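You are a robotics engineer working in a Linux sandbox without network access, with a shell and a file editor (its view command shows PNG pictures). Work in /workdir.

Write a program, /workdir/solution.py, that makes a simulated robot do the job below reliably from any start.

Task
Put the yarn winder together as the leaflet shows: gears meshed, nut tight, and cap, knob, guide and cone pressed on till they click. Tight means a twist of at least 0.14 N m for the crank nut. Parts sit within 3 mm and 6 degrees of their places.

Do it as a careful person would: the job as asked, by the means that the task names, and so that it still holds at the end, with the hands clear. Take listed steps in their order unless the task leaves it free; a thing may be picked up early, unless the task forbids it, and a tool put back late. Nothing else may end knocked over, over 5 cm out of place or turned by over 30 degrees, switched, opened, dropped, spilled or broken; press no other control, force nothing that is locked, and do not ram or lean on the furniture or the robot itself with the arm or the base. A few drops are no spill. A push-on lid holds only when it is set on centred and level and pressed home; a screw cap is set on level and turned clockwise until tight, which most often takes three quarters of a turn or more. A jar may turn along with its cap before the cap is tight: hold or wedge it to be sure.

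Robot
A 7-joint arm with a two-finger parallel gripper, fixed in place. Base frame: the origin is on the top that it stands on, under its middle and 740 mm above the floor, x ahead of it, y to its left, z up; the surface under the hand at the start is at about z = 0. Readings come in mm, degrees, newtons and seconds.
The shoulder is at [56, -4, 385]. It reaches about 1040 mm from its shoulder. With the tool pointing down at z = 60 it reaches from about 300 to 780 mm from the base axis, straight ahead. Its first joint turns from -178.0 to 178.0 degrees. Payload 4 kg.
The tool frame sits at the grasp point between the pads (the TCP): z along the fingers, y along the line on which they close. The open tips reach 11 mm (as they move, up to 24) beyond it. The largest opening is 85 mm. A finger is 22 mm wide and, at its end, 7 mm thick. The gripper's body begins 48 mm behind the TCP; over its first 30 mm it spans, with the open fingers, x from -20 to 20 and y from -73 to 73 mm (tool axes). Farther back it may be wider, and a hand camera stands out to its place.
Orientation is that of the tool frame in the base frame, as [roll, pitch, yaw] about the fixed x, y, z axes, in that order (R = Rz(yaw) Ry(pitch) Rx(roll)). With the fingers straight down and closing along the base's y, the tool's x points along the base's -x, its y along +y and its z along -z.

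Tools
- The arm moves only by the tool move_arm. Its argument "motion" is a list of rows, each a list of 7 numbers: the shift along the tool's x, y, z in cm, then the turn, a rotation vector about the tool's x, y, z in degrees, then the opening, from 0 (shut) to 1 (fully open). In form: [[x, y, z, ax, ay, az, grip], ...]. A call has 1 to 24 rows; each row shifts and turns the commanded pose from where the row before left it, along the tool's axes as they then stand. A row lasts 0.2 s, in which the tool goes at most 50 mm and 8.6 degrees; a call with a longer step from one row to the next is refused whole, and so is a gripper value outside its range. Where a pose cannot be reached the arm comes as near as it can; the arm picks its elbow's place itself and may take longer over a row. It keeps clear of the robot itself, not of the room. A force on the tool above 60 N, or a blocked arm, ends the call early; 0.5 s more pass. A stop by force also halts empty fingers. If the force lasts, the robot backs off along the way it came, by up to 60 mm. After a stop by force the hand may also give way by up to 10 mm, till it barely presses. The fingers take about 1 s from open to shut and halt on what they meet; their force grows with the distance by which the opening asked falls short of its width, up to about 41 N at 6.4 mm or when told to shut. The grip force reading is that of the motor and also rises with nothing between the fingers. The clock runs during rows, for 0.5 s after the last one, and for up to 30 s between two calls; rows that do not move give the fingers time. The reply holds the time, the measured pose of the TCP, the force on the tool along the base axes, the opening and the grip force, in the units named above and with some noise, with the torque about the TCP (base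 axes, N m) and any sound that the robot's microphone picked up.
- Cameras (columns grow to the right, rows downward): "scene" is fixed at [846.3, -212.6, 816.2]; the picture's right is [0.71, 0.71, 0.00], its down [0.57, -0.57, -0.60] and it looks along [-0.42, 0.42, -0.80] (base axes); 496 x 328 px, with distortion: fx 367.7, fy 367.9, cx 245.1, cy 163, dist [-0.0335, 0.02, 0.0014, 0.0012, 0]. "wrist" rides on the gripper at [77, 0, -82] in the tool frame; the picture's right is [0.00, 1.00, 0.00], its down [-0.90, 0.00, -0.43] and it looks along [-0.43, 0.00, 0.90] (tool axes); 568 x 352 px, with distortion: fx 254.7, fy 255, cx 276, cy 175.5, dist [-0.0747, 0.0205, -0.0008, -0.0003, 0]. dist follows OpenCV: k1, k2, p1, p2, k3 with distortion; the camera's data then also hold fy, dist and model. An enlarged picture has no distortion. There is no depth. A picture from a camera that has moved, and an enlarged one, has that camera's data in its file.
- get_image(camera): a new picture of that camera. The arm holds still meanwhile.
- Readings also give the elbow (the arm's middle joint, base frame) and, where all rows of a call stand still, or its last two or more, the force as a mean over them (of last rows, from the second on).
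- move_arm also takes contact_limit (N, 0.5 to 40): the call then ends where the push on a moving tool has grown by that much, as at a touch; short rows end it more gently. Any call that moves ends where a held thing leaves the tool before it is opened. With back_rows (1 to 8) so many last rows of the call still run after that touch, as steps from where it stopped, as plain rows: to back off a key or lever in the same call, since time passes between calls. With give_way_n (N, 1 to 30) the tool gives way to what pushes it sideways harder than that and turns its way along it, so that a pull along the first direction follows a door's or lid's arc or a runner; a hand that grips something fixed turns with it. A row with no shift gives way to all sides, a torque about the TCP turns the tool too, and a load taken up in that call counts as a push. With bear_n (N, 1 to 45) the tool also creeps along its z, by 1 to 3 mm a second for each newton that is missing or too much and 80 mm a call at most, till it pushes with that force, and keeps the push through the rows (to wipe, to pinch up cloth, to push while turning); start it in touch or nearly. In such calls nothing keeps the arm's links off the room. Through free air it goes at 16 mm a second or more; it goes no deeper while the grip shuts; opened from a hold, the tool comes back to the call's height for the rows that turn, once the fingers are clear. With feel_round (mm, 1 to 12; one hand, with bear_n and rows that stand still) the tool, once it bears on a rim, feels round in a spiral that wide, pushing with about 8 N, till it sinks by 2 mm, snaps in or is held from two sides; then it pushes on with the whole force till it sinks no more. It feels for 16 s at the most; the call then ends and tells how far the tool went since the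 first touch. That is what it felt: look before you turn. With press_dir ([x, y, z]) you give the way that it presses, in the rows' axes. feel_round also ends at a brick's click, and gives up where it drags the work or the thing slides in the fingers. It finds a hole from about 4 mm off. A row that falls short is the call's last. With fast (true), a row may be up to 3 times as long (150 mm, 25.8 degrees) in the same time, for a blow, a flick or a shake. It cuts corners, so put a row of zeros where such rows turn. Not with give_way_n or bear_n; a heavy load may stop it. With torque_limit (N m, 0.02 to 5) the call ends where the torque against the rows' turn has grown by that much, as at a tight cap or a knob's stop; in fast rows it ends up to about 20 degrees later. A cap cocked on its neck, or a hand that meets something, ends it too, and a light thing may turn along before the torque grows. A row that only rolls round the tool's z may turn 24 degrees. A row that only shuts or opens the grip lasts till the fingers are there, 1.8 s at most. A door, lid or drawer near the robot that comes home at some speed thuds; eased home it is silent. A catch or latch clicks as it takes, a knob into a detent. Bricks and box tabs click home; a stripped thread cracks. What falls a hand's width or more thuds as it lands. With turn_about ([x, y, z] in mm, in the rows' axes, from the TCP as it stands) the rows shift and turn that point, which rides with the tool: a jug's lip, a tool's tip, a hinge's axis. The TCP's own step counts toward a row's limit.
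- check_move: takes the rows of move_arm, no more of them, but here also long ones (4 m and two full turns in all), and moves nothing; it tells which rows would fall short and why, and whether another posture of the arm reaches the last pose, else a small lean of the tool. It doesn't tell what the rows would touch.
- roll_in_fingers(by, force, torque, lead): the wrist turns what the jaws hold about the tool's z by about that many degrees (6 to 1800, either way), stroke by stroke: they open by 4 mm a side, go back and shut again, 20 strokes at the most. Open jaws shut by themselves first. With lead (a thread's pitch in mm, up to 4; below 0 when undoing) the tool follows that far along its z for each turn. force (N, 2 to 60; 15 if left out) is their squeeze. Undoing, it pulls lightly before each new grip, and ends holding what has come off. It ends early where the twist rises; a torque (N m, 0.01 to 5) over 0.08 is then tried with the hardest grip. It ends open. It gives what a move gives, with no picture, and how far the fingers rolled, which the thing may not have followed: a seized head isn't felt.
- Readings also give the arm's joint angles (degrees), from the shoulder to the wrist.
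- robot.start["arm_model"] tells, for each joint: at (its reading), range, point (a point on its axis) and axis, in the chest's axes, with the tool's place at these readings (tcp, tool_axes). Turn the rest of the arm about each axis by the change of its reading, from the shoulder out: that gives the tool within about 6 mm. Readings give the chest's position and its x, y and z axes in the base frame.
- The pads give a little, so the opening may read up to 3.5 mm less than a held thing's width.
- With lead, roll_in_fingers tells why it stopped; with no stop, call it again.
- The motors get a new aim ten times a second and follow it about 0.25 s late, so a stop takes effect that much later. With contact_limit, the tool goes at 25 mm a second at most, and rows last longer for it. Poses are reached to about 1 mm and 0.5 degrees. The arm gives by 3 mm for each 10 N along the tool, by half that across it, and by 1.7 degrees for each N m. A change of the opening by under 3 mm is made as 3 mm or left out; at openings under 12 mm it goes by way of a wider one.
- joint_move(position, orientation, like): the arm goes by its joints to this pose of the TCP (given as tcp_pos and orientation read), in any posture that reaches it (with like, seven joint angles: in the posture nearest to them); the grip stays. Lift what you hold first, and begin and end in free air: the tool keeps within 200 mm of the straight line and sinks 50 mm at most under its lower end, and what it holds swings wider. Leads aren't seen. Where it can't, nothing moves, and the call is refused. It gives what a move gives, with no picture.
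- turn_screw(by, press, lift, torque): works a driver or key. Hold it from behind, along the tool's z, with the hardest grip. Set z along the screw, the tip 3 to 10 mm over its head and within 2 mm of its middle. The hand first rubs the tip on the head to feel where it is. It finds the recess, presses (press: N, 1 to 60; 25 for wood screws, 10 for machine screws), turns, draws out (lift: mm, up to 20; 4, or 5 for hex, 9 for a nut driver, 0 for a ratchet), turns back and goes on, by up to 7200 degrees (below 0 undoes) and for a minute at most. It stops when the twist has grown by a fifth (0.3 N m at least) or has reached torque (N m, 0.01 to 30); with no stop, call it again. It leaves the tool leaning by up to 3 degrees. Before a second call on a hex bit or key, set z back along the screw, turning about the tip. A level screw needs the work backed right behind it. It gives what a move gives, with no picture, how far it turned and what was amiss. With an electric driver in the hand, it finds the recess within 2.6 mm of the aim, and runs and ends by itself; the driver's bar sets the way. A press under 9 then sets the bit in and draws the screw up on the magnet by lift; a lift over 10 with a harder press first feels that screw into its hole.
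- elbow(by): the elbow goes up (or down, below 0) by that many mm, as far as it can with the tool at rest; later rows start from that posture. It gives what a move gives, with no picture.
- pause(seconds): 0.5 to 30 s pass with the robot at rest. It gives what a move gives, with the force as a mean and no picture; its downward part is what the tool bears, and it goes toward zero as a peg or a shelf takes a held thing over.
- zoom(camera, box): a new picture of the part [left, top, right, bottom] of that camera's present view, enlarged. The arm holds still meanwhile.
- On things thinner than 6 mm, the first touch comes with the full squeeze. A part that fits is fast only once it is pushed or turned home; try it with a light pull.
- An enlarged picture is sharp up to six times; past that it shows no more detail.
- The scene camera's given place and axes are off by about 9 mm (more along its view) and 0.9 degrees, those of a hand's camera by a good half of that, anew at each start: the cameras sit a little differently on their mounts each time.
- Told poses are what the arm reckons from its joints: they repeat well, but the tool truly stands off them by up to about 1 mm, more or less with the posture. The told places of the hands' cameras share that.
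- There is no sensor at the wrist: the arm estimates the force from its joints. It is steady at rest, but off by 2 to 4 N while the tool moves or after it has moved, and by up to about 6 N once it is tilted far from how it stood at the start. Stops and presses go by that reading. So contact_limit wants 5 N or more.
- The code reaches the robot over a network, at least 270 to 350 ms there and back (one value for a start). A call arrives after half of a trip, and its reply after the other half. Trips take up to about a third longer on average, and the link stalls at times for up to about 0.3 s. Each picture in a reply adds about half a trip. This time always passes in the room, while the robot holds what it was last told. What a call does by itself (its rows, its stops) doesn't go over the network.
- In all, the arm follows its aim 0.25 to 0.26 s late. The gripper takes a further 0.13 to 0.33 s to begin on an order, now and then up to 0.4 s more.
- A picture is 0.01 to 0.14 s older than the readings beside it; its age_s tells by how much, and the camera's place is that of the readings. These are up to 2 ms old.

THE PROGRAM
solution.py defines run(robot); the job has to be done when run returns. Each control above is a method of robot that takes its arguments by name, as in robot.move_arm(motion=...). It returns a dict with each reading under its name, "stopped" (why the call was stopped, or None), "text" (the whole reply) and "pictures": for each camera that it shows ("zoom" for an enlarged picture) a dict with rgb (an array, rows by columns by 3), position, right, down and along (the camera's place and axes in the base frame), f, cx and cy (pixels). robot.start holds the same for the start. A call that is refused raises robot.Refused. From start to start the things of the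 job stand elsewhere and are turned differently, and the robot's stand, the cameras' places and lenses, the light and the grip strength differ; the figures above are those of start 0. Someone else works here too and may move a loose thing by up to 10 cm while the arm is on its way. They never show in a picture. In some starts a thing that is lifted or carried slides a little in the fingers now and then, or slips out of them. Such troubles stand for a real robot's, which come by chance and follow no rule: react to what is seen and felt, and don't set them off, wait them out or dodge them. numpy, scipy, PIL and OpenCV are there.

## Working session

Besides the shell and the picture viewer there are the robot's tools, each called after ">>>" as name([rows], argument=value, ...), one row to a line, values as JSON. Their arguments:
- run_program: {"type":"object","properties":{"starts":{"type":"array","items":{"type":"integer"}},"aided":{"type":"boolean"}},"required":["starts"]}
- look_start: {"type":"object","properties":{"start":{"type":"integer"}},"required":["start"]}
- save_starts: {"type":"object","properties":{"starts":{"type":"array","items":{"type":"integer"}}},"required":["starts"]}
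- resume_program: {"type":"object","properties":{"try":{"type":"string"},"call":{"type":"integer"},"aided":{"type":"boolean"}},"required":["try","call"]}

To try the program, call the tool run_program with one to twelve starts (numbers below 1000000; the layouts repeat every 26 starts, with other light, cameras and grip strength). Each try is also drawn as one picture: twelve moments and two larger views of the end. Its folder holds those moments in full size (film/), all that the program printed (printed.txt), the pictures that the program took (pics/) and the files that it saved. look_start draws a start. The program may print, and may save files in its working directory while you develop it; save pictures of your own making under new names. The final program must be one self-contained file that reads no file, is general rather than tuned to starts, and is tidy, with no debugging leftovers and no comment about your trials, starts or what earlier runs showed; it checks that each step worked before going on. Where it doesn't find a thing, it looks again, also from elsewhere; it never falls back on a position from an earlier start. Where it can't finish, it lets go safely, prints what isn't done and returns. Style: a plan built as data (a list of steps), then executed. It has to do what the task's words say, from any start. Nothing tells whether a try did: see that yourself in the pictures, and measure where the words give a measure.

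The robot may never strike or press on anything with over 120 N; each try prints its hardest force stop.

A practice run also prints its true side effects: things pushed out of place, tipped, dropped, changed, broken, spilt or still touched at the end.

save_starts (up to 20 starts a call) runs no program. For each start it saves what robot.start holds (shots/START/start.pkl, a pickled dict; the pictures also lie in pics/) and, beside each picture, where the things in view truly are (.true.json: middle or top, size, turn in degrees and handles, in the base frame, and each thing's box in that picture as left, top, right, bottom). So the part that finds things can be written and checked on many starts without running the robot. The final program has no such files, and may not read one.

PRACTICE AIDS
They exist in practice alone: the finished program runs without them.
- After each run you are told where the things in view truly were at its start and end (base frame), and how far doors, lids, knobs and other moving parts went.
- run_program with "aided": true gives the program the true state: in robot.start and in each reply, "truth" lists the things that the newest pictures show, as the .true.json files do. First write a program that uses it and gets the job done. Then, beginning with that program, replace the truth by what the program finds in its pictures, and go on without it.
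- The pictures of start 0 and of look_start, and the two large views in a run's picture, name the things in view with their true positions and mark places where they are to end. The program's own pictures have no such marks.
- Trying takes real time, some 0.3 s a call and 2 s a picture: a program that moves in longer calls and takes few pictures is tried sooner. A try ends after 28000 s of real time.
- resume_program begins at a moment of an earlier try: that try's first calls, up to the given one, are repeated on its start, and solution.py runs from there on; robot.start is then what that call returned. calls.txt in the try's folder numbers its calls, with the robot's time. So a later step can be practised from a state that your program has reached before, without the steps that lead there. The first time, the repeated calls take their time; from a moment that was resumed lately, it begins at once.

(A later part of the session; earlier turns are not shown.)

```bash
cd /workdir && cat dev/v2.py dev/x2.py dev/lib0.py dev/e3.py dev/e4.py; ls; ls runs | tail -30; cat solution.py | tail -50
```

```text
import sys; sys.path.insert(0,'dev')
from v1 import *
import os
def prep(f):
    D,cam,V=load(f); W=World(cam); wides=[v for t,v,_ in V if t=='wide']
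    c='out/cache_'+f[9:16]+'.pkl'
    if os.path.exists(c): W.poses[BASE]=pickle.load(open(c,'rb'))
    else:
        best=(None,None,0)
        for v in wides:
            for p in W.sightings(v,BASE)[:2]:
                r=W.recognise(v,BASE,p)
                if r.score>best[2]: best=(r.pose,0,r.score)
        W.poses[BASE]=best[0]; pickle.dump(best[0],open(c,'wb'))
    c='out/cachel_'+f[9:16]+'.pkl'
    if os.path.exists(c): W.poses[LEAFLET],W.unknown=pickle.load(open(c,'rb'))
    else:
        for v in wides: W.carve(v)
        W.place_leaflet(); pickle.dump((W.poses[LEAFLET],W.unknown),open(c,'wb'))
        print('leaf',(inverse(W.poses[BASE])@W.poses[LEAFLET])[:2,3].round(0),round(heading((inverse(W.poses[BASE])@W.poses[LEAFLET])[:3,0])))
    return D,cam,V,W,wides
if __name__=='__main__':
    names=sys.argv[1:]; ims=[]
    for f in FILES:
        D,cam,V,W,wides=prep(f); out=[]
        for t,v,_ in V:
            if t in names:
                th=BY[t]; tr=D['truth'][t]; t0=time.time()
                F=W.recognise(v,th,np.array(tr['centre'])+(3,-3,0)); pose,score=F.pose,F.score
                if pose is None: out.append(f'{t}: none'); ims.append(overlay(v,[])); continue
                out.append(f"{t}: s={score:.2f} sup={F.support:.0f} d={(carry(pose,th.shape.middle)-tr['centre']).round(0)} yaw={heading(pose[:3,2] if tr['tilt']>20 else pose[:3,0]):.0f}/{tr['yaw']:.0f} tilt={angle_between(pose[:3,2],UP):.0f}/{tr['tilt']} {time.time()-t0:.1f}s")
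                im=overlay(v,[(th,pose)]+([(PIN,pose@CRANK_PIN)] if th is CRANK_GEAR else [])); cv2.putText(im,f'{f[14:16]} {score:.2f}',(110,30),0,1,(0,255,255),2); ims.append(im)
        print(f[9:16],' | '.join(out))
    mont([cv2.resize(i[:,i.shape[1]//2-176:i.shape[1]//2+176],(260,260),interpolation=cv2.INTER_AREA) for i in ims],6,'out/a.png')


import pickle, time
def run(robot):
    np.set_printoptions(suppress=True,linewidth=200,precision=1)
    arm=Arm(robot); log=[]
    def jm(T,tag=''):
        t=arm.t; q=joints_for(T)[0]; d=np.abs(q-arm.joints).max()
        try: arm.take_posture(T)
        except Setback as e: print(tag,'REFUSED',q,e); return
        arm.t=float(arm.text.split()[1]); print(tag,'dq',round(d),'dt',round(arm.t-t,1),q,arm.joints,arm.pose[:3,3]-T[:3,3],arm.force,[l for l in arm.text.split('\n') if 'stop' in l or 'heard' in l])
    p=arm.pose[:3,3]-SHOULDER*(1,1,0); r=np.hypot(*p[:2])
    up=shifted(arm.pose,UP*(400-p[2])); inn=shifted(up,-unit(p*(1,1,0))*max(0,r-430))
    arm.opening=0; arm.follow(line(arm.pose,up)+line(up,inn)); arm.t=float(arm.text.split()[1])
    sg=np.sign(arm.joints[6])
    for a in (-50,0,50):
        T=frame(SHOULDER*(1,1,0)+turn(0,0,a)@(430,0,480),turn(0,0,a+sg*160)@DOWN); jm(T,'look')
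        r=robot.zoom(camera='wrist',box=[0,0,568,352]); log.append(dict(tag='wide',pic=r['pictures']['zoom']))
    pickle.dump(dict(log=log),open('log.pkl','wb'))
    R=turn(0,0,60)@DOWN
    jm(frame((420,0,200),R),'mid')
    jm(frame((420,10,200),R),'tiny')
    jm(frame((420,10,170),R),'tiny')
    jm(frame((400,-40,40),R),'low')
    jm(frame((400,-20,30),R),'lower')
    jm(frame((400,-40,200),R),'up')
    jm(frame((300,-260,110),R),'beside guide')
    jm(frame((150,-230,110),R),'through guide')
    jm(frame((400,-40,200),R),'up')
    jm(frame(SHOULDER*(1,1,0)+turn(0,0,0)@(430,0,540),pointing(0,-37)@DOWN),'tuck0')
    jm(frame(SHOULDER*(1,1,0)+turn(0,0,-55)@(430,0,540),pointing(-55,-37)@DOWN),'tuck-55')
import numpy as np, pickle, math, cv2
from scipy.spatial.transform import Rotation as Rot
def pose_of(r):
    T=np.eye(4); T[:3,:3]=Rot.from_euler('xyz',r['orientation'],degrees=True).as_matrix(); T[:3,3]=r['tcp_pos']; return T
def mk(R,p):
    T=np.eye(4); T[:3,:3]=R; T[:3,3]=p; return T
def rv(v): return Rot.from_rotvec(np.radians(np.asarray(v,float))).as_matrix()
DOWN=np.diag([-1.,1,-1])
def ori(yaw,tilt=0):
    return rv([0,0,yaw])@rv([0,-tilt,0])@DOWN
CAM_P=np.array([77.,0,-82.3]); CAM_A=np.array([-0.43,0,0.903])
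class Arm:
    def __init__(s,robot):
        s.robot=robot; s.r=robot.start; s.cmd=pose_of(s.r); s.grip=min(1,s.r['finger_gap']/85); s.log=[]
        s.truth={t['name']:t for t in robot.start.get('truth',[])}
    def rows(s,A,B,step=45,turn=8,grip=None):
        D=np.linalg.inv(A)@B; w=Rot.from_matrix(D[:3,:3]).as_rotvec()
        n=max(1,math.ceil(max(np.linalg.norm(D[:3,3])/step,np.degrees(np.linalg.norm(w))/turn)))
        out=[]
        for i in range(n):
            Ri=Rot.from_rotvec(w*i/n).as_matrix()
            out.append([*(Ri.T@D[:3,3]/n/10),*np.degrees(w/n),s.grip if grip is None else grip])
        return [[float(x) for x in r] for r in out]
    def go(s,T,step=45,turn=8,grip=None,quiet=False,**kw):
        if grip is not None: s.grip=grip
        rows=s.rows(s.cmd,T,step,turn)
        for i in range(0,len(rows),24):
            s.r=s.robot.move_arm(motion=rows[i:i+24],**kw)
            if s.r['stopped']: break
        s.cmd=T.copy() if not s.r['stopped'] else pose_of(s.r)
        M=pose_of(s.r); E=np.linalg.inv(T)@M
        if not quiet: print('go',np.round(T[:3,3],1),'err',np.round(M[:3,3]-T[:3,3],2),np.round(np.degrees(Rot.from_matrix(E[:3,:3]).as_rotvec()),2),'F',s.r['force'],'gap',s.r['finger_gap'],s.r['joint angles'],s.r['stopped'], s.extra())
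        return s.r
    def extra(s):
        known=('time_s','tcp_pos','orientation','force:','torque','finger_gap','grip_force','joint angles','elbow','joints allow','chest')
        return [l for l in s.r['text'].split('\n') if not l.startswith(known)]
    def campose(s):
        M=pose_of(s.r); Rc=np.array([[0,1,0],[-0.903,0,-0.43],[-0.43,0,0.903]]).T
        return M@mk(Rc,CAM_P)
    def snap(s,tag=''):
        r=s.robot.get_image(camera='wrist'); p=r['pictures']['wrist']
        for t in r.get('truth',[]): s.truth[t['name']]=t
        s.log.append(dict(tag=tag,pic=p,tool=pose_of(s.r),truth=r.get('truth'))); return p
    def zoom(s,P,rad,tag=''):
        C=s.campose(); q=(np.linalg.inv(C)@np.r_[P,1])[:3]; x,y=q[:2]/q[2]; r2=x*x+y*y; d=1-0.0747*r2+0.0205*r2*r2
        u,v=276+254.7*x*d,175.5+255*y*d; h=max(29.4,254.7*rad/q[2]); w=h*568/352
        box=[max(0,u-w),max(0,v-h),min(568,u+w),min(352,v+h)]
        r=s.robot.zoom(camera='wrist',box=[int(round(b)) for b in box]); p=r['pictures']['zoom']
        for t in r.get('truth',[]): s.truth[t['name']]=t
        s.log.append(dict(tag=tag,pic=p,tool=pose_of(s.r),truth=r.get('truth'))); return p
    def look(s,P,R,dist,up=0):
        a=rv([0,up,0])@CAM_A
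        return s.go(mk(R,np.asarray(P,float)-R@(CAM_P+a*dist)))
    def save(s): pickle.dump(s.log,open('log.pkl','wb'))
class Kin:
    def __init__(s,st):
        m=st['arm_model']; C=np.array(st['chest axes']).T; c=np.array(st['chest position'])
        s.P=np.array([C@np.array(p)+c for p in m['point']]); s.A=np.array([C@np.array(a)/np.linalg.norm(a) for a in m['axis']])
        s.T=mk(C@np.array(m['tool_axes']).T,C@np.array(m['tcp'])+c); s.at=np.array(m['at']); s.rng=np.array(m['range'])
    def fk(s,q):
        G=np.eye(4); pts=[];ax=[]
        Rs=Rot.from_rotvec(s.A*np.radians(np.asarray(q)-s.at)[:,None]).as_matrix()
        for i in range(7):
            pts.append(G[:3,:3]@s.P[i]+G[:3,3]); ax.append(G[:3,:3]@s.A[i]); G=G@mk(Rs[i],s.P[i]-Rs[i]@s.P[i])
        return G@s.T,np.array(pts),np.array(ax)
    def ik(s,T,j3=0):
        W=T[:3,3]-309*T[:3,2]; best=None
        for j5,j7 in ((0,0),(0,120),(0,-120)):
            q=np.array([np.degrees(np.arctan2(W[1],W[0]-60)),35,j3,85,j5,60,j7],float)
            for it in range(40):
                F,p,a=s.fk(q); e=np.r_[(T[:3,3]-F[:3,3])/300,Rot.from_matrix(T[:3,:3]@F[:3,:3].T).as_rotvec()]
                if np.abs(e).max()<1e-4: break
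                J=np.vstack([np.cross(a,F[:3,3]-p).T/300,a.T]); J[:,2]=0
                d=J.T@np.linalg.solve(J@J.T+1e-3*np.eye(6),e); q+=np.degrees(d)*min(1,0.5/np.abs(d).max())
            q=(q+180)%360-180
            if np.abs(e).max()<1e-3 and (q>s.rng[:,0]).all() and (q<s.rng[:,1]).all(): return q
        return None
def jmove(a,T,j3=0):
    K=Kin(a.robot.start) if not hasattr(a,'K') else a.K; a.K=K
    q=K.ik(T,j3)
    if q is None: print('no ik',T[:3,3]); return None
    try:
        a.r=a.robot.joint_move(position=T[:3,3].tolist(),orientation=Rot.from_matrix(T[:3,:3]).as_euler('xyz',degrees=True).tolist(),like=q.tolist())
    except a.robot.Refused as e:
        print('refused',e); return None
    a.cmd=T.copy(); M=pose_of(a.r)
    print('jm',np.round(T[:3,3],1),'err',np.round(M[:3,3]-T[:3,3],2),np.round(q),a.r['joint angles'],a.r['time_s'],a.r['force'],a.r['stopped'],a.extra())
    return a.r
def show(a,tag):
    r=a.r; print(tag,r["time_s"],r["tcp_pos"],r["orientation"],"F",r["force"],"T",r["torque"],"g",r["finger_gap"],r["grip_force"],[l[:200].replace("the commanded pose now lies on the row's line, as far along as the tool got","") for l in a.extra() if not l.startswith("mean")])
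def raw(a,rows,tag='',**kw):
    a.r=a.robot.move_arm(motion=[[float(x) for x in r] for r in rows],**kw); show(a,tag); return a.r
def to(a,T,tag='',step=45,turn=8,hold=1,sync=False,**kw):
    if sync: a.cmd=pose_of(a.r)
    rows=a.rows(a.cmd,T,step,turn)+[[0,0,0,0,0,0,a.grip]]*hold
    for i in range(0,len(rows),24):
        a.r=a.robot.move_arm(motion=rows[i:i+24],**kw)
        if a.r['stopped']: break
    a.cmd=T.copy() if not a.r['stopped'] else pose_of(a.r); show(a,tag+str(np.round(T[:3,3],1))); return a.r
def jaws(a,w,tag='jaws'):
    a.grip=w/85; return raw(a,[[0,0,0,0,0,0,a.grip]],tag)
def at(T,z=None,d=(0,0,0)):
    T=T.copy(); T[:3,3]+=d
    if z is not None: T[2,3]=z
    return T
def szoom(a,P,rad):
    p=SCENE; d=np.array(P)-p['position']; z=d@p['along']; u=p['cx']+p['f']*(d@p['right'])/z; v=p['cy']+p['f']*(d@p['down'])/z; h=p['f']*rad/z
    a.robot.zoom(camera='scene',box=[int(max(0,u-1.5*h)),int(max(0,v-h)),int(min(496,u+1.5*h)),int(min(328,v+h))])

MODEL={'arm_model': {'at': [-11.62, 36.57, -48.43, 80.98, 27.55, 74.63, 141.55], 'range': [[-175.0, 175.0], [-126.0, 126.0], [-175.0, 175.0], [2.0, 145.0], [-175.0, 175.0], [-117.0, 117.0], [-175.0, 175.0]], 'point': [[60.0, 0.0, -128.3], [58.9, -5.3, 0.0], [180.4, -36.8, 169.0], [300.3, -57.1, 340.8], [455.0, 72.6, 288.5], [534.9, 136.2, 260.4], [534.9, 136.4, 93.0]], 'axis': [[0.0, 0.0, 1.0], [0.2014, 0.9795, 0.0], [-0.5837, 0.12, -0.8031], [-0.4548, 0.771, 0.4458], [-0.7558, -0.5989, 0.2646], [-0.6211, 0.7837, -0.0002], [-0.0005, -0.0001, 1.0]], 'slides': [False, False, False, False, False, False, False], 'tcp': [535.0, 136.4, -49.1], 'tool_axes': [[-1.0, 0.001, -0.0005], [0.001, 1.0, 0.0001], [0.0005, 0.0001, -1.0]]}, 'chest axes': [[1.0, -0.0004, 0.0], [0.0004, 1.0, 0.0], [0.0, 0.0, 1.0]], 'chest position':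 [-0.1, 0.1, 384.7]}

P1=(480.15,245.56);P2=(525.5,245.38);P3=(593.15,245.12);SK=(405.1,245.85)
def begin(robot,grip=None):
    a=Arm(robot); a.K=Kin(MODEL)
    if grip is not None: a.grip=grip
    return a
def still(a,n=3,tag='still',**kw): return raw(a,[[0,0,0,0,0,0,a.grip]]*n,tag,**kw)
def fine(a,T,n=2):
    for i in range(n):
        M=pose_of(a.r); C=a.cmd.copy(); C[:3,3]+=T[:3,3]-M[:3,3]; to(a,C,'fine')
def tp(R,G,zg): return mk(R,np.asarray(G,float)-R[:,2]*zg)
SC=dict(f=406.4,cx=245.1,cy=163.0,right=np.array([0.2564, -0.9666, 0.0]),down=np.array([-0.5864, -0.1555, -0.7949]),along=np.array([0.7684, 0.2038, -0.6067]))
def run(robot):
    a=begin(robot,0); R=ori(180); T=mk(R,[*P1,100]); a.cmd=T.copy()
    fine(a,T,3)
    C=a.cmd.copy()
    for z in (96,94,92,90,86): to(a,at(C,z),'push',step=2)
    to(a,at(C,60),'push',step=4,hold=0,contact_limit=12); still(a)
    jaws(a,35); to(a,at(T,130),sync=True)
    def pick(xy,R,z,w):
        T=mk(R,[*xy,130]); a.grip=w/85; to(a,T,'over'); to(a,at(T,z),'down'); jaws(a,0); to(a,at(T,130),'lift'); return T
    pick((320.3,216.8),R,36,45); T=mk(R,[*P2,92]); to(a,at(T,130)); to(a,T); fine(a,T,1); C=a.cmd.copy()
    to(a,at(C,50),'push',step=4,hold=0,contact_limit=10)
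    raw(a,[[0,0,0,0,0,2,0]]*4+[[0,0,0,0,0,0,0]]*3,'turn',bear_n=5)
    raw(a,[[0,0,0,0,0,-2,0]]*8+[[0,0,0,0,0,0,0]]*3,'turn',bear_n=5)
    still(a,6,'bear',bear_n=8)
    jaws(a,35); to(a,at(pose_of(a.r),130),sync=True)
    R=ori(130); pick((505.26,344.2),R,36,36); R=ori(190); T=mk(R,[*P3,96]); to(a,at(T,130)); to(a,at(T,96,(1.8,1.5,0))); C=a.cmd.copy()
    to(a,at(C,50),'push',step=4,hold=0,contact_limit=6)
    still(a,3,'feel',bear_n=10,feel_round=4)
    still(a,6,'bear',bear_n=8)
    jaws(a,35); to(a,at(pose_of(a.r),130),sync=True)
    a.zoom([*P2,30],80)
    # nut relay
    R=ori(193,-36); G=np.array([912,196,12.]); T=tp(R,G,18.5); a.grip=50/85
    to(a,at(a.cmd,200)); jmove(a,at(T,200)); to(a,at(T,120)); a.zoom(G,30); to(a,T); jaws(a,0); a.zoom(G,30); to(a,at(T,200))
    T=tp(R,[690,0,12],18.5); jmove(a,at(T,200)); to(a,at(T,d=(0,0,8))); to(a,at(T,d=(0,0,-4)),step=2,hold=0,contact_limit=5); jaws(a,45); to(a,at(T,120),sync=True)
    R=ori(180); T=mk(R,[690,0,130]); to(a,T); a.zoom([690,0,8],30); to(a,at(T,26)); jaws(a,0); a.zoom([690,0,8],30); to(a,at(T,180))
    T=mk(ori(200+90),[*P3,180]); to(a,T); to(a,at(T,56+26+5)); fine(a,at(T,87),1); C=a.cmd.copy()
    to(a,at(C,60),'push',step=2,hold=0,contact_limit=6); a.zoom([*P3,55],30)
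    for i in range(3):
        raw(a,[[0,0,0,0,0,15,0]]*4+[[0,0,0,0,0,0,0]],'screw',bear_n=5,torque_limit=0.2)
    a.zoom([*P3,55],30)
    for i in range(3):
        a.r=robot.roll_in_fingers(by=720,force=30,torque=0.2,lead=1.0); show(a,'roll'); a.zoom([*P3,55],30)
    a.snap(); a.save()
inv=np.linalg.inv
def grasp(B,s,beta,zg,camtop=True):
    ax=B[:3,2]; up=np.array([0,0,1.])-ax*ax[2]; up/=np.linalg.norm(up); b=np.radians(beta)
    z=-(ax*np.cos(b)+up*np.sin(b)); x=-ax*np.sin(b)+up*np.cos(b)
    if not camtop: x=-x
    return tp(np.array([x,np.cross(z,x),z]).T,B[:3,3]+ax*s,zg)
def press(a,C,zs):
    for z in zs: to(a,at(C,z),'press',step=2)
def run(robot):
    global SCENE
    SCENE=dict(position=np.array([-131.4,52.9,626.5]),**SC)
    a=begin(robot,40/85); to(a,at(a.cmd,220))
    T=mk(ori(110),[480,60,200]); jmove(a,T); szoom(a,[480,70,290],120)
    T=mk(ori(100,30),[480,330,170]); jmove(a,T); a.zoom([620,435,40],60); a.zoom([570,435,40],10); to(a,at(T,230))
    # guide
    R=ori(200,-45); T=tp(R,[801.5,264,42],12); jmove(a,at(T,230,(-60,-20,0))); to(a,at(T,d=-R[:,2]*60)); a.snap(); to(a,T); jaws(a,0); a.snap(); to(a,at(T,d=(0,0,30)),step=10); to(a,at(T,230))
    H=inv(T)@mk(p=[801.5,264,4],R=np.eye(3))
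    T=mk(rv([0,0,-90]),[*SK,20])@inv(H); jmove(a,at(T,230)); to(a,at(T,d=(0,0,22))); a.snap(); z=T[2,3]
    to(a,at(T,z-5),'touch',step=3,hold=0,contact_limit=6); C=a.cmd.copy(); press(a,C,C[2,3]-np.arange(3,20,3)); a.snap(); to(a,at(C,a.r['tcp_pos'][2]+1.5),'pull'); jaws(a,40); a.snap()
    to(a,at(a.cmd,d=-a.cmd[:3,2]*60)); to(a,at(a.cmd,230))
    # cone to peg
    To=np.array([[-0.34,-0.6,0.72,564.91],[0.39,0.61,0.69,86.63],[-0.86,0.52,0.03,40.13],[0,0,0,1]]); u,_,v=np.linalg.svd(To[:3,:3]); To[:3,:3]=u@v
    B=To@mk(rv([0,22,0]),[0,0,24]); T=grasp(B,40,70,10); print(T); a.grip=60/85; jaws(a,60)
    if jmove(a,at(T,230)) is None: return
    to(a,at(T,d=(0,0,60))); to(a,T); jaws(a,0); a.snap(); to(a,at(T,230)); H=inv(T)@To; print('H',H.tolist())
    P=mk(rv([0,0,20]),[-25+To[0,3],-100+To[1,3],To[2,3]]); P[:3,:3]=P[:3,:3]@To[:3,:3]; T=P@inv(H); to(a,at(T,230)); to(a,at(T,d=(0,0,8))); to(a,at(T,d=(0,0,-4)),step=2,hold=0,contact_limit=5); jaws(a,60); to(a,at(T,230)); a.snap()
    # cap
    R=ori(180); T=mk(R,[624.5,92.4,230]); jaws(a,40); jmove(a,T); to(a,at(T,26)); jaws(a,0); a.snap(); to(a,at(T,130))
    T=mk(R,[*P2,130]); to(a,T); to(a,at(T,83)); to(a,at(T,60),'touch',step=3,hold=0,contact_limit=6); C=a.cmd.copy(); press(a,C,C[2,3]-np.arange(3,20,3)); a.snap(); to(a,at(C,a.r['tcp_pos'][2]+1.5),'pull'); jaws(a,40); to(a,at(T,230)); a.snap()
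    # knob
    ax=np.array([.08,.997,0]); Tk=mk(np.array([[0,0,-1],np.cross(ax,[0,0,-1]),ax]).T,[774.7,-50.56,8.5]); T=grasp(Tk,27,60,19,False); print(T)
    if jmove(a,at(T,230)) is None: return
    to(a,at(T,d=(0,0,50))); to(a,T); jaws(a,0); a.snap(); to(a,at(T,230)); H=inv(T)@Tk
    pin=np.array(P3)+28*np.array([np.cos(np.radians(161)),np.sin(np.radians(161))])
    T=mk(rv([0,0,50]),[*pin,28])@inv(H); print(T)
    if jmove(a,at(T,230)) is None: return
    to(a,at(T,d=(0,0,22))); a.snap(); z=T[2,3]
    to(a,at(T,z-5),'touch',step=3,hold=0,contact_limit=6); C=a.cmd.copy(); press(a,C,C[2,3]-np.arange(3,20,3)); a.snap(); to(a,at(C,a.r['tcp_pos'][2]+1.5),'pull'); jaws(a,30); to(a,at(T,230)); a.snap()
    a.save()
dev
out
pics
runs
shots
solution.py
src
start0
010_start13
010_start21
010_start8
011_start0
011_start21
012_start21
013_start52
013_start53
013_start54
013_start55
013_start56
013_start57
013_start58
013_start59
013_start60
013_start61
013_start62
013_start63
014_start65
014_start66
014_start67
014_start68
014_start69
014_start70
014_start71
014_start73
014_start74
014_start75
014_start76
014_start77
        return self.follow(line(self.pose, pose, step))

    def feel(self, pose, force):
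        """Goes slowly towards the pose. Tells whether it ended at a touch."""
        return self.follow(line(self.pose, pose, 4.0, 4.0), rest=0, contact_limit=force)

    def jaws(self, opening):
        self.opening = float(min(opening, WIDEST))
        self.follow([])

    def is_at(self, pose, reach=5.0):
        off = inverse(pose) @ self.pose
        return length(off[:3, 3]) < reach and length(turn_of(off[:3, :3])) < 3

    def take_posture(self, pose):
        """Goes to the pose by the joints, into the posture that all plans reckon with."""
        angles = Rotation.from_matrix(pose[:3, :3]).as_euler('xyz', degrees=True)
        self.call('joint_move', position=pose[:3, 3].tolist(), orientation=angles.tolist(),
                  like=joints_for(pose)[0].tolist())


import pickle, time
def run(robot):
    np.set_printoptions(suppress=True,linewidth=200,precision=1)
    arm=Arm(robot); log=[]
    w=robot.start['pictures']['wrist']
    def cam(p): return frame(p['position'],np.array([p['right'],p['down'],p['along']]).T)
    CAM=inverse(arm.pose)@cam(w)
    K=np.array([[w['f'],0,w['cx']],[0,w['fy'],w['cy']],[0,0,1]])
    def shot(tag,box):
        r=robot.zoom(camera='wrist',box=box); log.append(dict(tag=tag,pic=r['pictures']['zoom'],tool=arm.pose,gap=arm.gap)); return r
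    p=arm.pose[:3,3]-SHOULDER*(1,1,0); r=np.hypot(*p[:2])
    up=shifted(arm.pose,UP*(400-p[2])); inn=shifted(up,-unit(p*(1,1,0))*max(0,r-430))
    arm.opening=0; arm.follow(line(arm.pose,up)+line(up,inn))
    sg=np.sign(arm.joints[6])
    az=[-50,0,50] if p[1]<0 else [50,0,-50]
    truth={}; done=set()
    for i,a in enumerate(az):
        arm.take_posture(frame(SHOULDER*(1,1,0)+turn(0,0,a)@(370,0,500),turn(0,0,a+sg*160)@DOWN))
        r=shot('wide',[0,0,568,352])
        for t in r['truth']: truth[t['name']+('' if t['name'] not in truth or np.allclose(truth[t['name']]['centre'],t['centre'],atol=20) else '2')]=t
        C=arm.pose@CAM
        for t in r['truth']:
            if t['name'] in ('small gear','idler gear','crank gear','crank nut','crank knob','yarn guide','winding cone','axle cap') and t['name'] not in done:
                q=carry(inverse(C),t['centre']); u,v=cv2.projectPoints(q[None],np.zeros(3),np.zeros(3),K,np.array(w['dist']))[0][0,0]
                h=max(29.4,w['f']*(max(t['size'])*.6+15)/q[2]); ww=h*568/352
                if not(60<u<508 and 25<v<240 and (v<180 or abs(u-276)>90)): continue
                done.add(t['name']); shot(t['name'],[int(max(0,u-ww)),int(max(0,v-h)),int(min(568,u+ww)),int(min(352,v+h))])
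    print(len(done))
    pickle.dump(dict(log=log,truth=truth,start={k:v for k,v in robot.start.items()}),open('log.pkl','wb'))
```

View /workdir/start0/pics/000_scene.png

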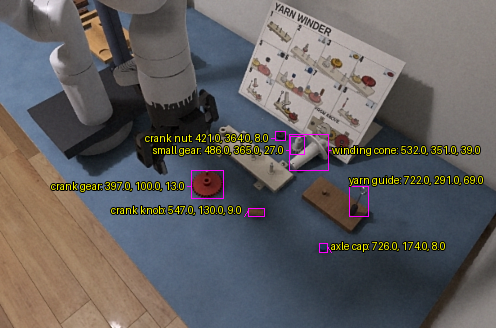

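View /workdir/start0/pics/000_wrist.png

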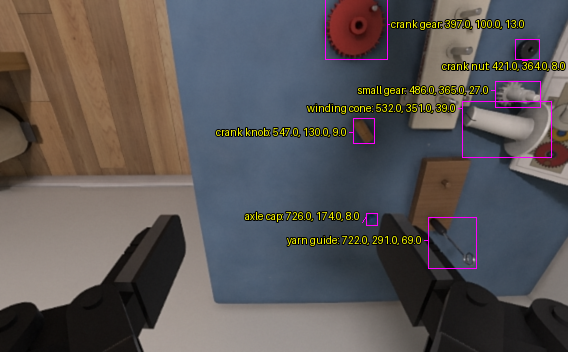

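```bash
cd /workdir && ls runs | head -20; cat runs/008*/printed.txt | cut -c1-420 | tail -62; cat runs/008*/calls.txt | tail -8; python3 -c "
import json,glob
print(open(glob.glob('shots/1/pics/*scene*.true.json')[0]).read()[:1500])"
```

```text
002_start1
004_start0
005_start1
006_start1
007_start1
008_start1
009_start1
010_start0
010_start13
010_start21
010_start8
011_start0
011_start21
012_start21
013_start52
013_start53
013_start54
013_start55
013_start56
013_start57
fine[480.1 244.7 100.3] 34.0 [480.3, 245.3, 99.5] [179.8, -0.1, 0.1] F [-0.7, 0.1, 0.5] T [-0.04, 0.09, -0.02] g 18.9 37.1 []
fine[479.9 245.  100.8] 35.2 [480.3, 245.3, 100.8] [179.8, -0.1, 0.1] F [-2.0, -0.4, 1.3] T [0.03, -0.18, -0.1] g 18.9 36.5 []
fine[479.8 245.2 100. ] 36.5 [480.2, 245.2, 99.5] [179.8, -0.1, 0.1] F [-0.4, -0.1, 0.9] T [0.0, 0.04, 0.05] g 18.9 37.0 []
push[479.8 245.2  96. ] 37.9 [480.5, 246.0, 95.8] [179.8, -0.1, 0.1] F [-1.2, -0.6, 1.2] T [0.07, -0.09, -0.06] g 18.9 36.8 []
push[479.8 245.2  94. ] 39.1 [480.5, 245.8, 94.1] [179.7, -0.1, 0.1] F [-0.7, -1.3, 2.0] T [0.01, 0.04, 0.1] g 18.9 37.1 []
push[479.8 245.2  92. ] 40.4 [480.5, 245.7, 94.0] [179.7, -0.1, 0.1] F [-1.4, -1.8, 5.4] T [-0.03, 0.07, 0.12] g 18.9 37.4 []
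push[479.8 245.2  90. ] 41.6 [480.3, 245.4, 89.0] [179.7, 0.0, 0.1] F [-0.3, 0.0, 1.5] T [-0.3, 0.15, 0.06] g 18.9 37.4 []
push[479.8 245.2  86. ] 43.0 [480.2, 245.3, 86.0] [179.5, -0.1, 0.1] F [-0.3, -4.1, 0.3] T [0.05, 0.12, 0.16] g 18.9 36.7 []
push[479.8 245.2  60. ] 45.2 [480.4, 245.4, 63.7] [179.7, -0.1, 0.1] F [-4.1, -6.4, 9.6] T [0.15, 0.05, 0.0] g 18.9 36.9 []
still 46.6 [480.4, 245.4, 63.7] [179.7, -0.1, 0.1] F [-3.9, -6.3, 9.5] T [0.18, 0.07, -0.03] g 18.9 36.9 []
jaws 48.4 [480.4, 245.3, 63.7] [179.7, -0.1, 0.1] F [-1.5, -2.4, 1.6] T [0.35, -0.01, -0.09] g 34.7 0.1 []
[480.2 245.6 130. ] 49.8 [480.0, 246.2, 126.7] [-179.7, 0.0, -0.1] F [-0.4, -1.4, 1.2] T [0.03, 0.26, -0.07] g 34.7 0.1 []
over[320.3 216.8 130. ] 51.8 [319.1, 217.4, 126.2] [-179.8, 0.0, -0.1] F [0.2, -0.7, -0.1] T [-0.05, 0.23, -0.05] g 45.0 0.1 []
down[320.3 216.8  36. ] 53.4 [319.8, 217.6, 32.0] [-179.8, 0.1, -0.1] F [-0.2, -1.0, 0.8] T [0.07, 0.19, 0.05] g 45.0 0.1 []
jaws 55.4 [320.1, 218.0, 34.2] [-180.0, 0.0, -0.1] F [-0.9, -0.3, 6.3] T [-0.03, -0.05, -0.06] g 20.1 36.7 []
lift[320.3 216.8 130. ] 57.1 [319.4, 217.4, 125.8] [-179.9, 0.1, -0.1] F [0.4, -2.0, 0.5] T [0.29, 0.18, -0.12] g 20.1 36.9 []
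[525.5 245.4 130. ] 59.1 [525.1, 245.6, 126.2] [-179.9, 0.0, -0.1] F [0.6, -0.7, 0.8] T [0.02, 0.21, 0.0] g 20.1 36.4 []
[525.5 245.4  92. ] 60.4 [525.1, 245.2, 88.2] [-179.9, 0.0, -0.1] F [0.4, -0.2, 2.3] T [-0.04, 0.12, -0.01] g 20.1 36.8 []
fine[525.9 245.6  95.8] 61.6 [525.0, 245.2, 92.1] [-179.9, 0.0, -0.1] F [-0.1, -0.2, 1.1] T [-0.04, 0.25, -0.01] g 20.1 36.6 []
push[525.9 245.6  50. ] 64.5 [524.8, 245.0, 61.9] [-179.9, 0.1, -0.1] F [-1.4, 0.1, 2.8] T [-0.39, 0.07, 0.03] g 20.1 36.7 ['stopped in row 10: the force on the tool changed by as much as was asked; ']
turn 66.8 [524.8, 245.0, 56.8] [179.8, 0.1, -8.0] F [-2.4, -4.2, 1.5] T [0.17, 0.06, 0.08] g 20.1 36.8 []
turn 69.8 [525.1, 244.9, 52.1] [179.8, 0.2, 7.5] F [-0.5, -4.2, 4.2] T [-0.07, 0.54, -0.08] g 20.1 37.0 []
bear 71.8 [525.1, 244.9, 52.1] [179.8, 0.2, 7.5] F [-1.3, -4.4, 6.1] T [-0.09, 0.51, -0.11] g 20.1 36.5 []
jaws 73.7 [525.1, 244.9, 52.1] [179.9, 0.1, 7.5] F [0.9, -1.4, 0.6] T [0.1, 0.42, -0.05] g 34.7 0.0 []
[525.1 244.9 130. ] 75.0 [524.7, 245.6, 128.1] [179.9, 0.0, 7.5] F [0.0, -0.2, 1.4] T [0.03, 0.18, 0.04] g 34.7 0.1 []
over[505.3 344.2 130. ] 77.7 [504.6, 344.4, 127.8] [-179.8, 0.0, -49.6] F [-0.1, -1.0, 2.6] T [0.08, 0.16, 0.05] g 34.7 0.1 []
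down[505.3 344.2  36. ] 79.3 [504.6, 344.3, 33.5] [-179.7, 0.1, -49.5] F [1.4, -0.3, 1.0] T [-0.08, 0.29, -0.11] g 34.7 0.1 []
jaws 80.9 [504.6, 344.3, 34.4] [-179.7, 0.1, -49.5] F [2.0, 0.0, 2.5] T [-0.02, 0.26, -0.11] g 22.0 36.9 []
lift[505.3 344.2 130. ] 82.5 [504.5, 344.2, 127.5] [-179.7, 0.1, -49.5] F [-0.1, 0.7, -0.1] T [-0.1, 0.19, 0.0] g 22.0 37.2 []
[593.2 245.1 130. ] 85.3 [593.1, 245.5, 127.8] [-179.8, -0.1, 10.3] F [1.2, -0.4, -0.1] T [-0.03, 0.39, 0.14] g 22.0 37.4 []
[594.9 246.6  96. ] 86.5 [595.1, 247.5, 93.9] [-179.8, -0.1, 10.4] F [-1.7, -0.1, 2.2] T [0.02, -0.1, -0.08] g 22.0 36.8 []
push[594.9 246.6  50. ] 88.7 [594.6, 246.6, 76.8] [-179.8, 0.0, 10.4] F [-0.6, -0.2, 3.4] T [-0.11, 0.17, 0.04] g 22.0 36.8 ['stopped in row 7: the force on the tool changed by as much as was asked; ']
feel 95.1 [592.8, 244.9, 52.2] [179.9, -0.1, 10.3] F [-1.5, -2.7, 0.9] T [0.28, 0.02, 0.22] g 22.0 37.3 ['the tool went since the first touch: [-2.1, -1.8, -24.7]', 'stopped in row 3: it sank and bears again, or is held from two sides; the commanded pose is now the measured one']
bear 97.1 [593.2, 245.0, 52.1] [-180.0, -0.2, 10.4] F [-5.1, -4.2, 9.1] T [0.32, 0.05, 0.25] g 22.0 36.1 []
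jaws 98.9 [593.0, 245.0, 52.1] [179.9, -0.2, 10.3] F [-0.1, -1.2, 0.8] T [0.11, 0.27, 0.1] g 34.7 0.0 []
[593. 245. 130.] 100.3 [593.1, 244.4, 125.6] [179.9, -0.2, 10.3] F [-1.0, -0.4, 1.4] T [-0.07, 0.05, -0.23] g 34.7 0.0 []
[593. 245. 200.] 102.2 [592.8, 244.4, 196.0] [179.9, -0.2, 10.3] F [-0.2, -0.9, 0.9] T [-0.03, 0.13, -0.05] g 49.9 0.0 []
jm [901.4 193.6 200. ] err [-0.3  -0.35  1.  ] [13. 66.  0. 43. -0. 35.  0.] [13.0, 66.2, 0.5, 43.0, -0.8, 35.0, 0.7] 104.7 [-0.5, 1.3, 0.9] None []
[901.4 193.6 120. ] 106.0 [901.2, 193.3, 120.4] [179.9, -35.8, 13.2] F [1.4, -0.3, -0.4] T [0.02, 0.42, 0.09] g 49.9 0.0 []
[901.4 193.6  27. ] 108.3 [901.6, 193.6, 27.2] [179.9, -35.9, 13.2] F [1.0, -0.2, 1.2] T [-0.24, 0.53, 0.11] g 49.9 0.1 []
jaws 109.9 [901.5, 193.7, 27.3] [179.9, -35.8, 13.2] F [1.1, -0.9, 1.3] T [-0.2, 0.57, 0.12] g 25.1 37.0 []
[901.4 193.6 200. ] 112.2 [901.8, 193.9, 200.2] [179.8, -35.8, 13.2] F [-1.6, -0.1, 2.0] T [-0.19, 0.36, 0.06] g 25.1 36.9 []
jm [679.4  -2.4 200. ] err [ 0.1  -0.45  0.6 ] [ -6.  39.   0. 106. -91.  11. 107.] [-5.7, 39.3, 0.1, 106.5, -92.9, 11.0, 108.4] 118.6 [0.3, 0.4, 1.1] None []
[679.4  -2.4  35. ] 120.7 [679.5, -2.6, 35.0] [179.8, -36.2, 13.3] F [-0.9, 0.1, 1.1] T [-0.13, 0.38, 0.05] g 25.1 36.4 []
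[679.4  -2.4  23. ] 122.9 [679.4, -2.5, 27.3] [179.8, -36.1, 13.3] F [0.0, 0.7, 1.2] T [-0.28, 0.42, 0.04] g 25.1 36.4 ['stopped in row 6: the force on the tool changed by as much as was asked; ']
jaws 124.4 [679.3, -2.5, 27.2] [179.8, -36.2, 13.3] F [-0.1, 0.4, 1.4] T [-0.25, 0.41, 0.06] g 45.3 0.1 []
[679.4  -2.4 120. ] 126.0 [679.7, -3.0, 120.5] [-179.9, -35.7, 12.7] F [-0.4, -0.3, 0.9] T [-0.07, 0.31, 0.18] g 45.3 0.0 []
[690.   0. 130.] 129.4 [690.5, 0.4, 130.0] [180.0, 0.4, -0.1] F [-0.4, 0.3, 1.6] T [-0.21, 0.0, 0.01] g 45.3 0.1 []
[690.   0.  26.] 131.5 [689.8, -0.3, 25.5] [-179.9, 0.3, -0.1] F [-1.0, -1.2, 1.3] T [0.03, 0.04, -0.04] g 45.3 0.1 []
jaws 133.1 [689.6, -0.1, 25.6] [-179.9, 0.3, -0.1] F [-1.0, -1.2, 1.6] T [-0.01, 0.05, -0.04] g 26.0 36.5 []
[690.   0. 180.] 135.4 [690.9, -0.2, 180.3] [-179.9, 0.3, -0.1] F [0.8, -0.6, 0.2] T [0.04, 0.19, 0.1] g 26.0 37.0 []
[593.2 245.1 180. ] 139.2 [594.4, 244.6, 181.0] [-179.8, -0.2, 109.7] F [0.5, -0.7, 0.3] T [0.06, 0.11, -0.01] g 26.0 36.4 []
[593.2 245.1  87. ] 140.8 [593.4, 245.0, 87.4] [-179.8, -0.2, 109.6] F [0.5, -1.6, 0.7] T [0.08, 0.34, -0.06] g 26.0 36.8 []
fine[592.9 245.2  86.6] 142.1 [593.5, 245.1, 87.6] [-179.8, -0.2, 109.6] F [0.6, -1.5, 0.8] T [0.07, 0.35, -0.07] g 26.0 36.8 []
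push[592.9 245.2  60. ] 144.5 [593.3, 245.4, 74.3] [-179.9, -0.1, 109.6] F [-1.1, -0.7, 1.1] T [0.01, 0.06, 0.08] g 25.7 37.2 ['stopped in row 8: the force on the tool changed by as much as was asked; ']
screw 147.5 [594.2, 245.1, 74.1] [-179.6, -0.1, 49.7] F [1.1, -0.2, 4.0] T [-0.15, 0.33, 0.07] g 25.7 37.2 []
screw 150.1 [594.5, 244.4, 73.8] [-179.8, 0.2, -10.3] F [-0.6, -2.1, 3.9] T [-0.08, 0.13, 0.21] g 25.7 37.1 []
screw 152.7 [593.7, 243.7, 73.6] [179.9, 0.3, -70.4] F [-3.2, -1.2, 5.1] T [-0.18, 0.01, -0.02] g 25.7 36.5 []
roll 214.7 [593.5, 244.3, 72.2] [179.5, 0.2, -70.5] F [-1.0, -1.4, 0.5] T [0.1, 0.07, 0.18] g 38.4 0.0 ['fingers rolled: 720.0', 'strokes: 6']
roll 277.1 [593.6, 244.8, 70.7] [179.3, 0.5, -70.8] F [1.6, -2.0, 0.5] T [0.21, 0.51, -0.02] g 38.4 0.0 ['fingers rolled: 720.0', 'strokes: 6']
roll 334.0 [593.9, 244.7, 70.3] [-179.9, 1.4, 3.7] F [0.0, -2.5, 1.5] T [0.37, 0.07, -0.07] g 38.4 0.0 ['fingers rolled: 499.0', 'strokes: 6', 'stopped: the twist at the wrist rose to the torque asked for']
82 153.0 s zoom
83 214.7 s roll_in_fingers
84 215.0 s zoom
85 277.1 s roll_in_fingers
86 277.4 s zoom
87 334.0 s roll_in_fingers
88 334.3 s zoom
89 334.8 s get_image
{"time_s": 0.0, "things": [{"name": "small gear", "centre": [408.0, 135.0, 27.0], "size": [39.0, 38.0, 54.0], "yaw": -89.0, "tilt": 0, "foot_top_z": [0.0, 54.0], "box": [265, 220, 284, 247]}, {"name": "idler gear", "centre": [320.0, 216.0, 12.0], "size": [59.0, 58.0, 24.0], "yaw": -25.0, "tilt": 0, "foot_top_z": [0.0, 24.0], "box": [206, 250, 238, 279]}, {"name": "crank gear", "centre": [504.0, 344.0, 13.0], "size": [84.0, 84.0, 26.0], "yaw": 101.0, "tilt": 0, "foot_top_z": [0.0, 26.0], "box": [175, 176, 211, 203]}, {"name": "crank nut", "centre": [911.0, 195.0, 8.0], "size": [26.0, 26.0, 15.0], "yaw":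 -126.0, "tilt": 0, "foot_top_z": [0.0, 15.0], "box": [284, 104, 293, 111]}, {"name": "crank knob", "centre": [776.0, -31.0, 9.0], "size": [17.0, 17.0, 40.0], "yaw": 85.0, "tilt": 90, "foot_top_z": [0.0, 17.0], "box": [358, 140, 374, 149]}, {"name": "yarn guide", "centre": [801.0, 264.0, 69.0], "size": [22.0, 17.0, 131.0], "yaw": -6.0, "tilt": 0, "foot_top_z": [4.0, 135.0], "box": [255, 83, 261, 122]}, {"name": "winding cone", "centre": [604.0, 126.0, 38.0], "size": [87.0, 86.0, 113.0], "yaw": -49.0, "tilt": 88, "foot_top_z": [-23.0, 100.0], "box": [273, 154, 318, 191]}, {"name": "peg block", "centre": [752.0, 269.0, 17.0], "size": [150.0, 80.0, 33.0], "yaw": -6.0, "tilt": 0, "foot_top_z": [0.0, 33.0], "box": [227, 114, 275, 155]}, {"name": "leaflet", "centre": [480.0, 507.0, 133.0], "size": [420.0, 193.0, 265.0], "yaw": 0.0, "tilt": 0, "foot_top_z": [0.0, 265.0], "box": [26, 40
```

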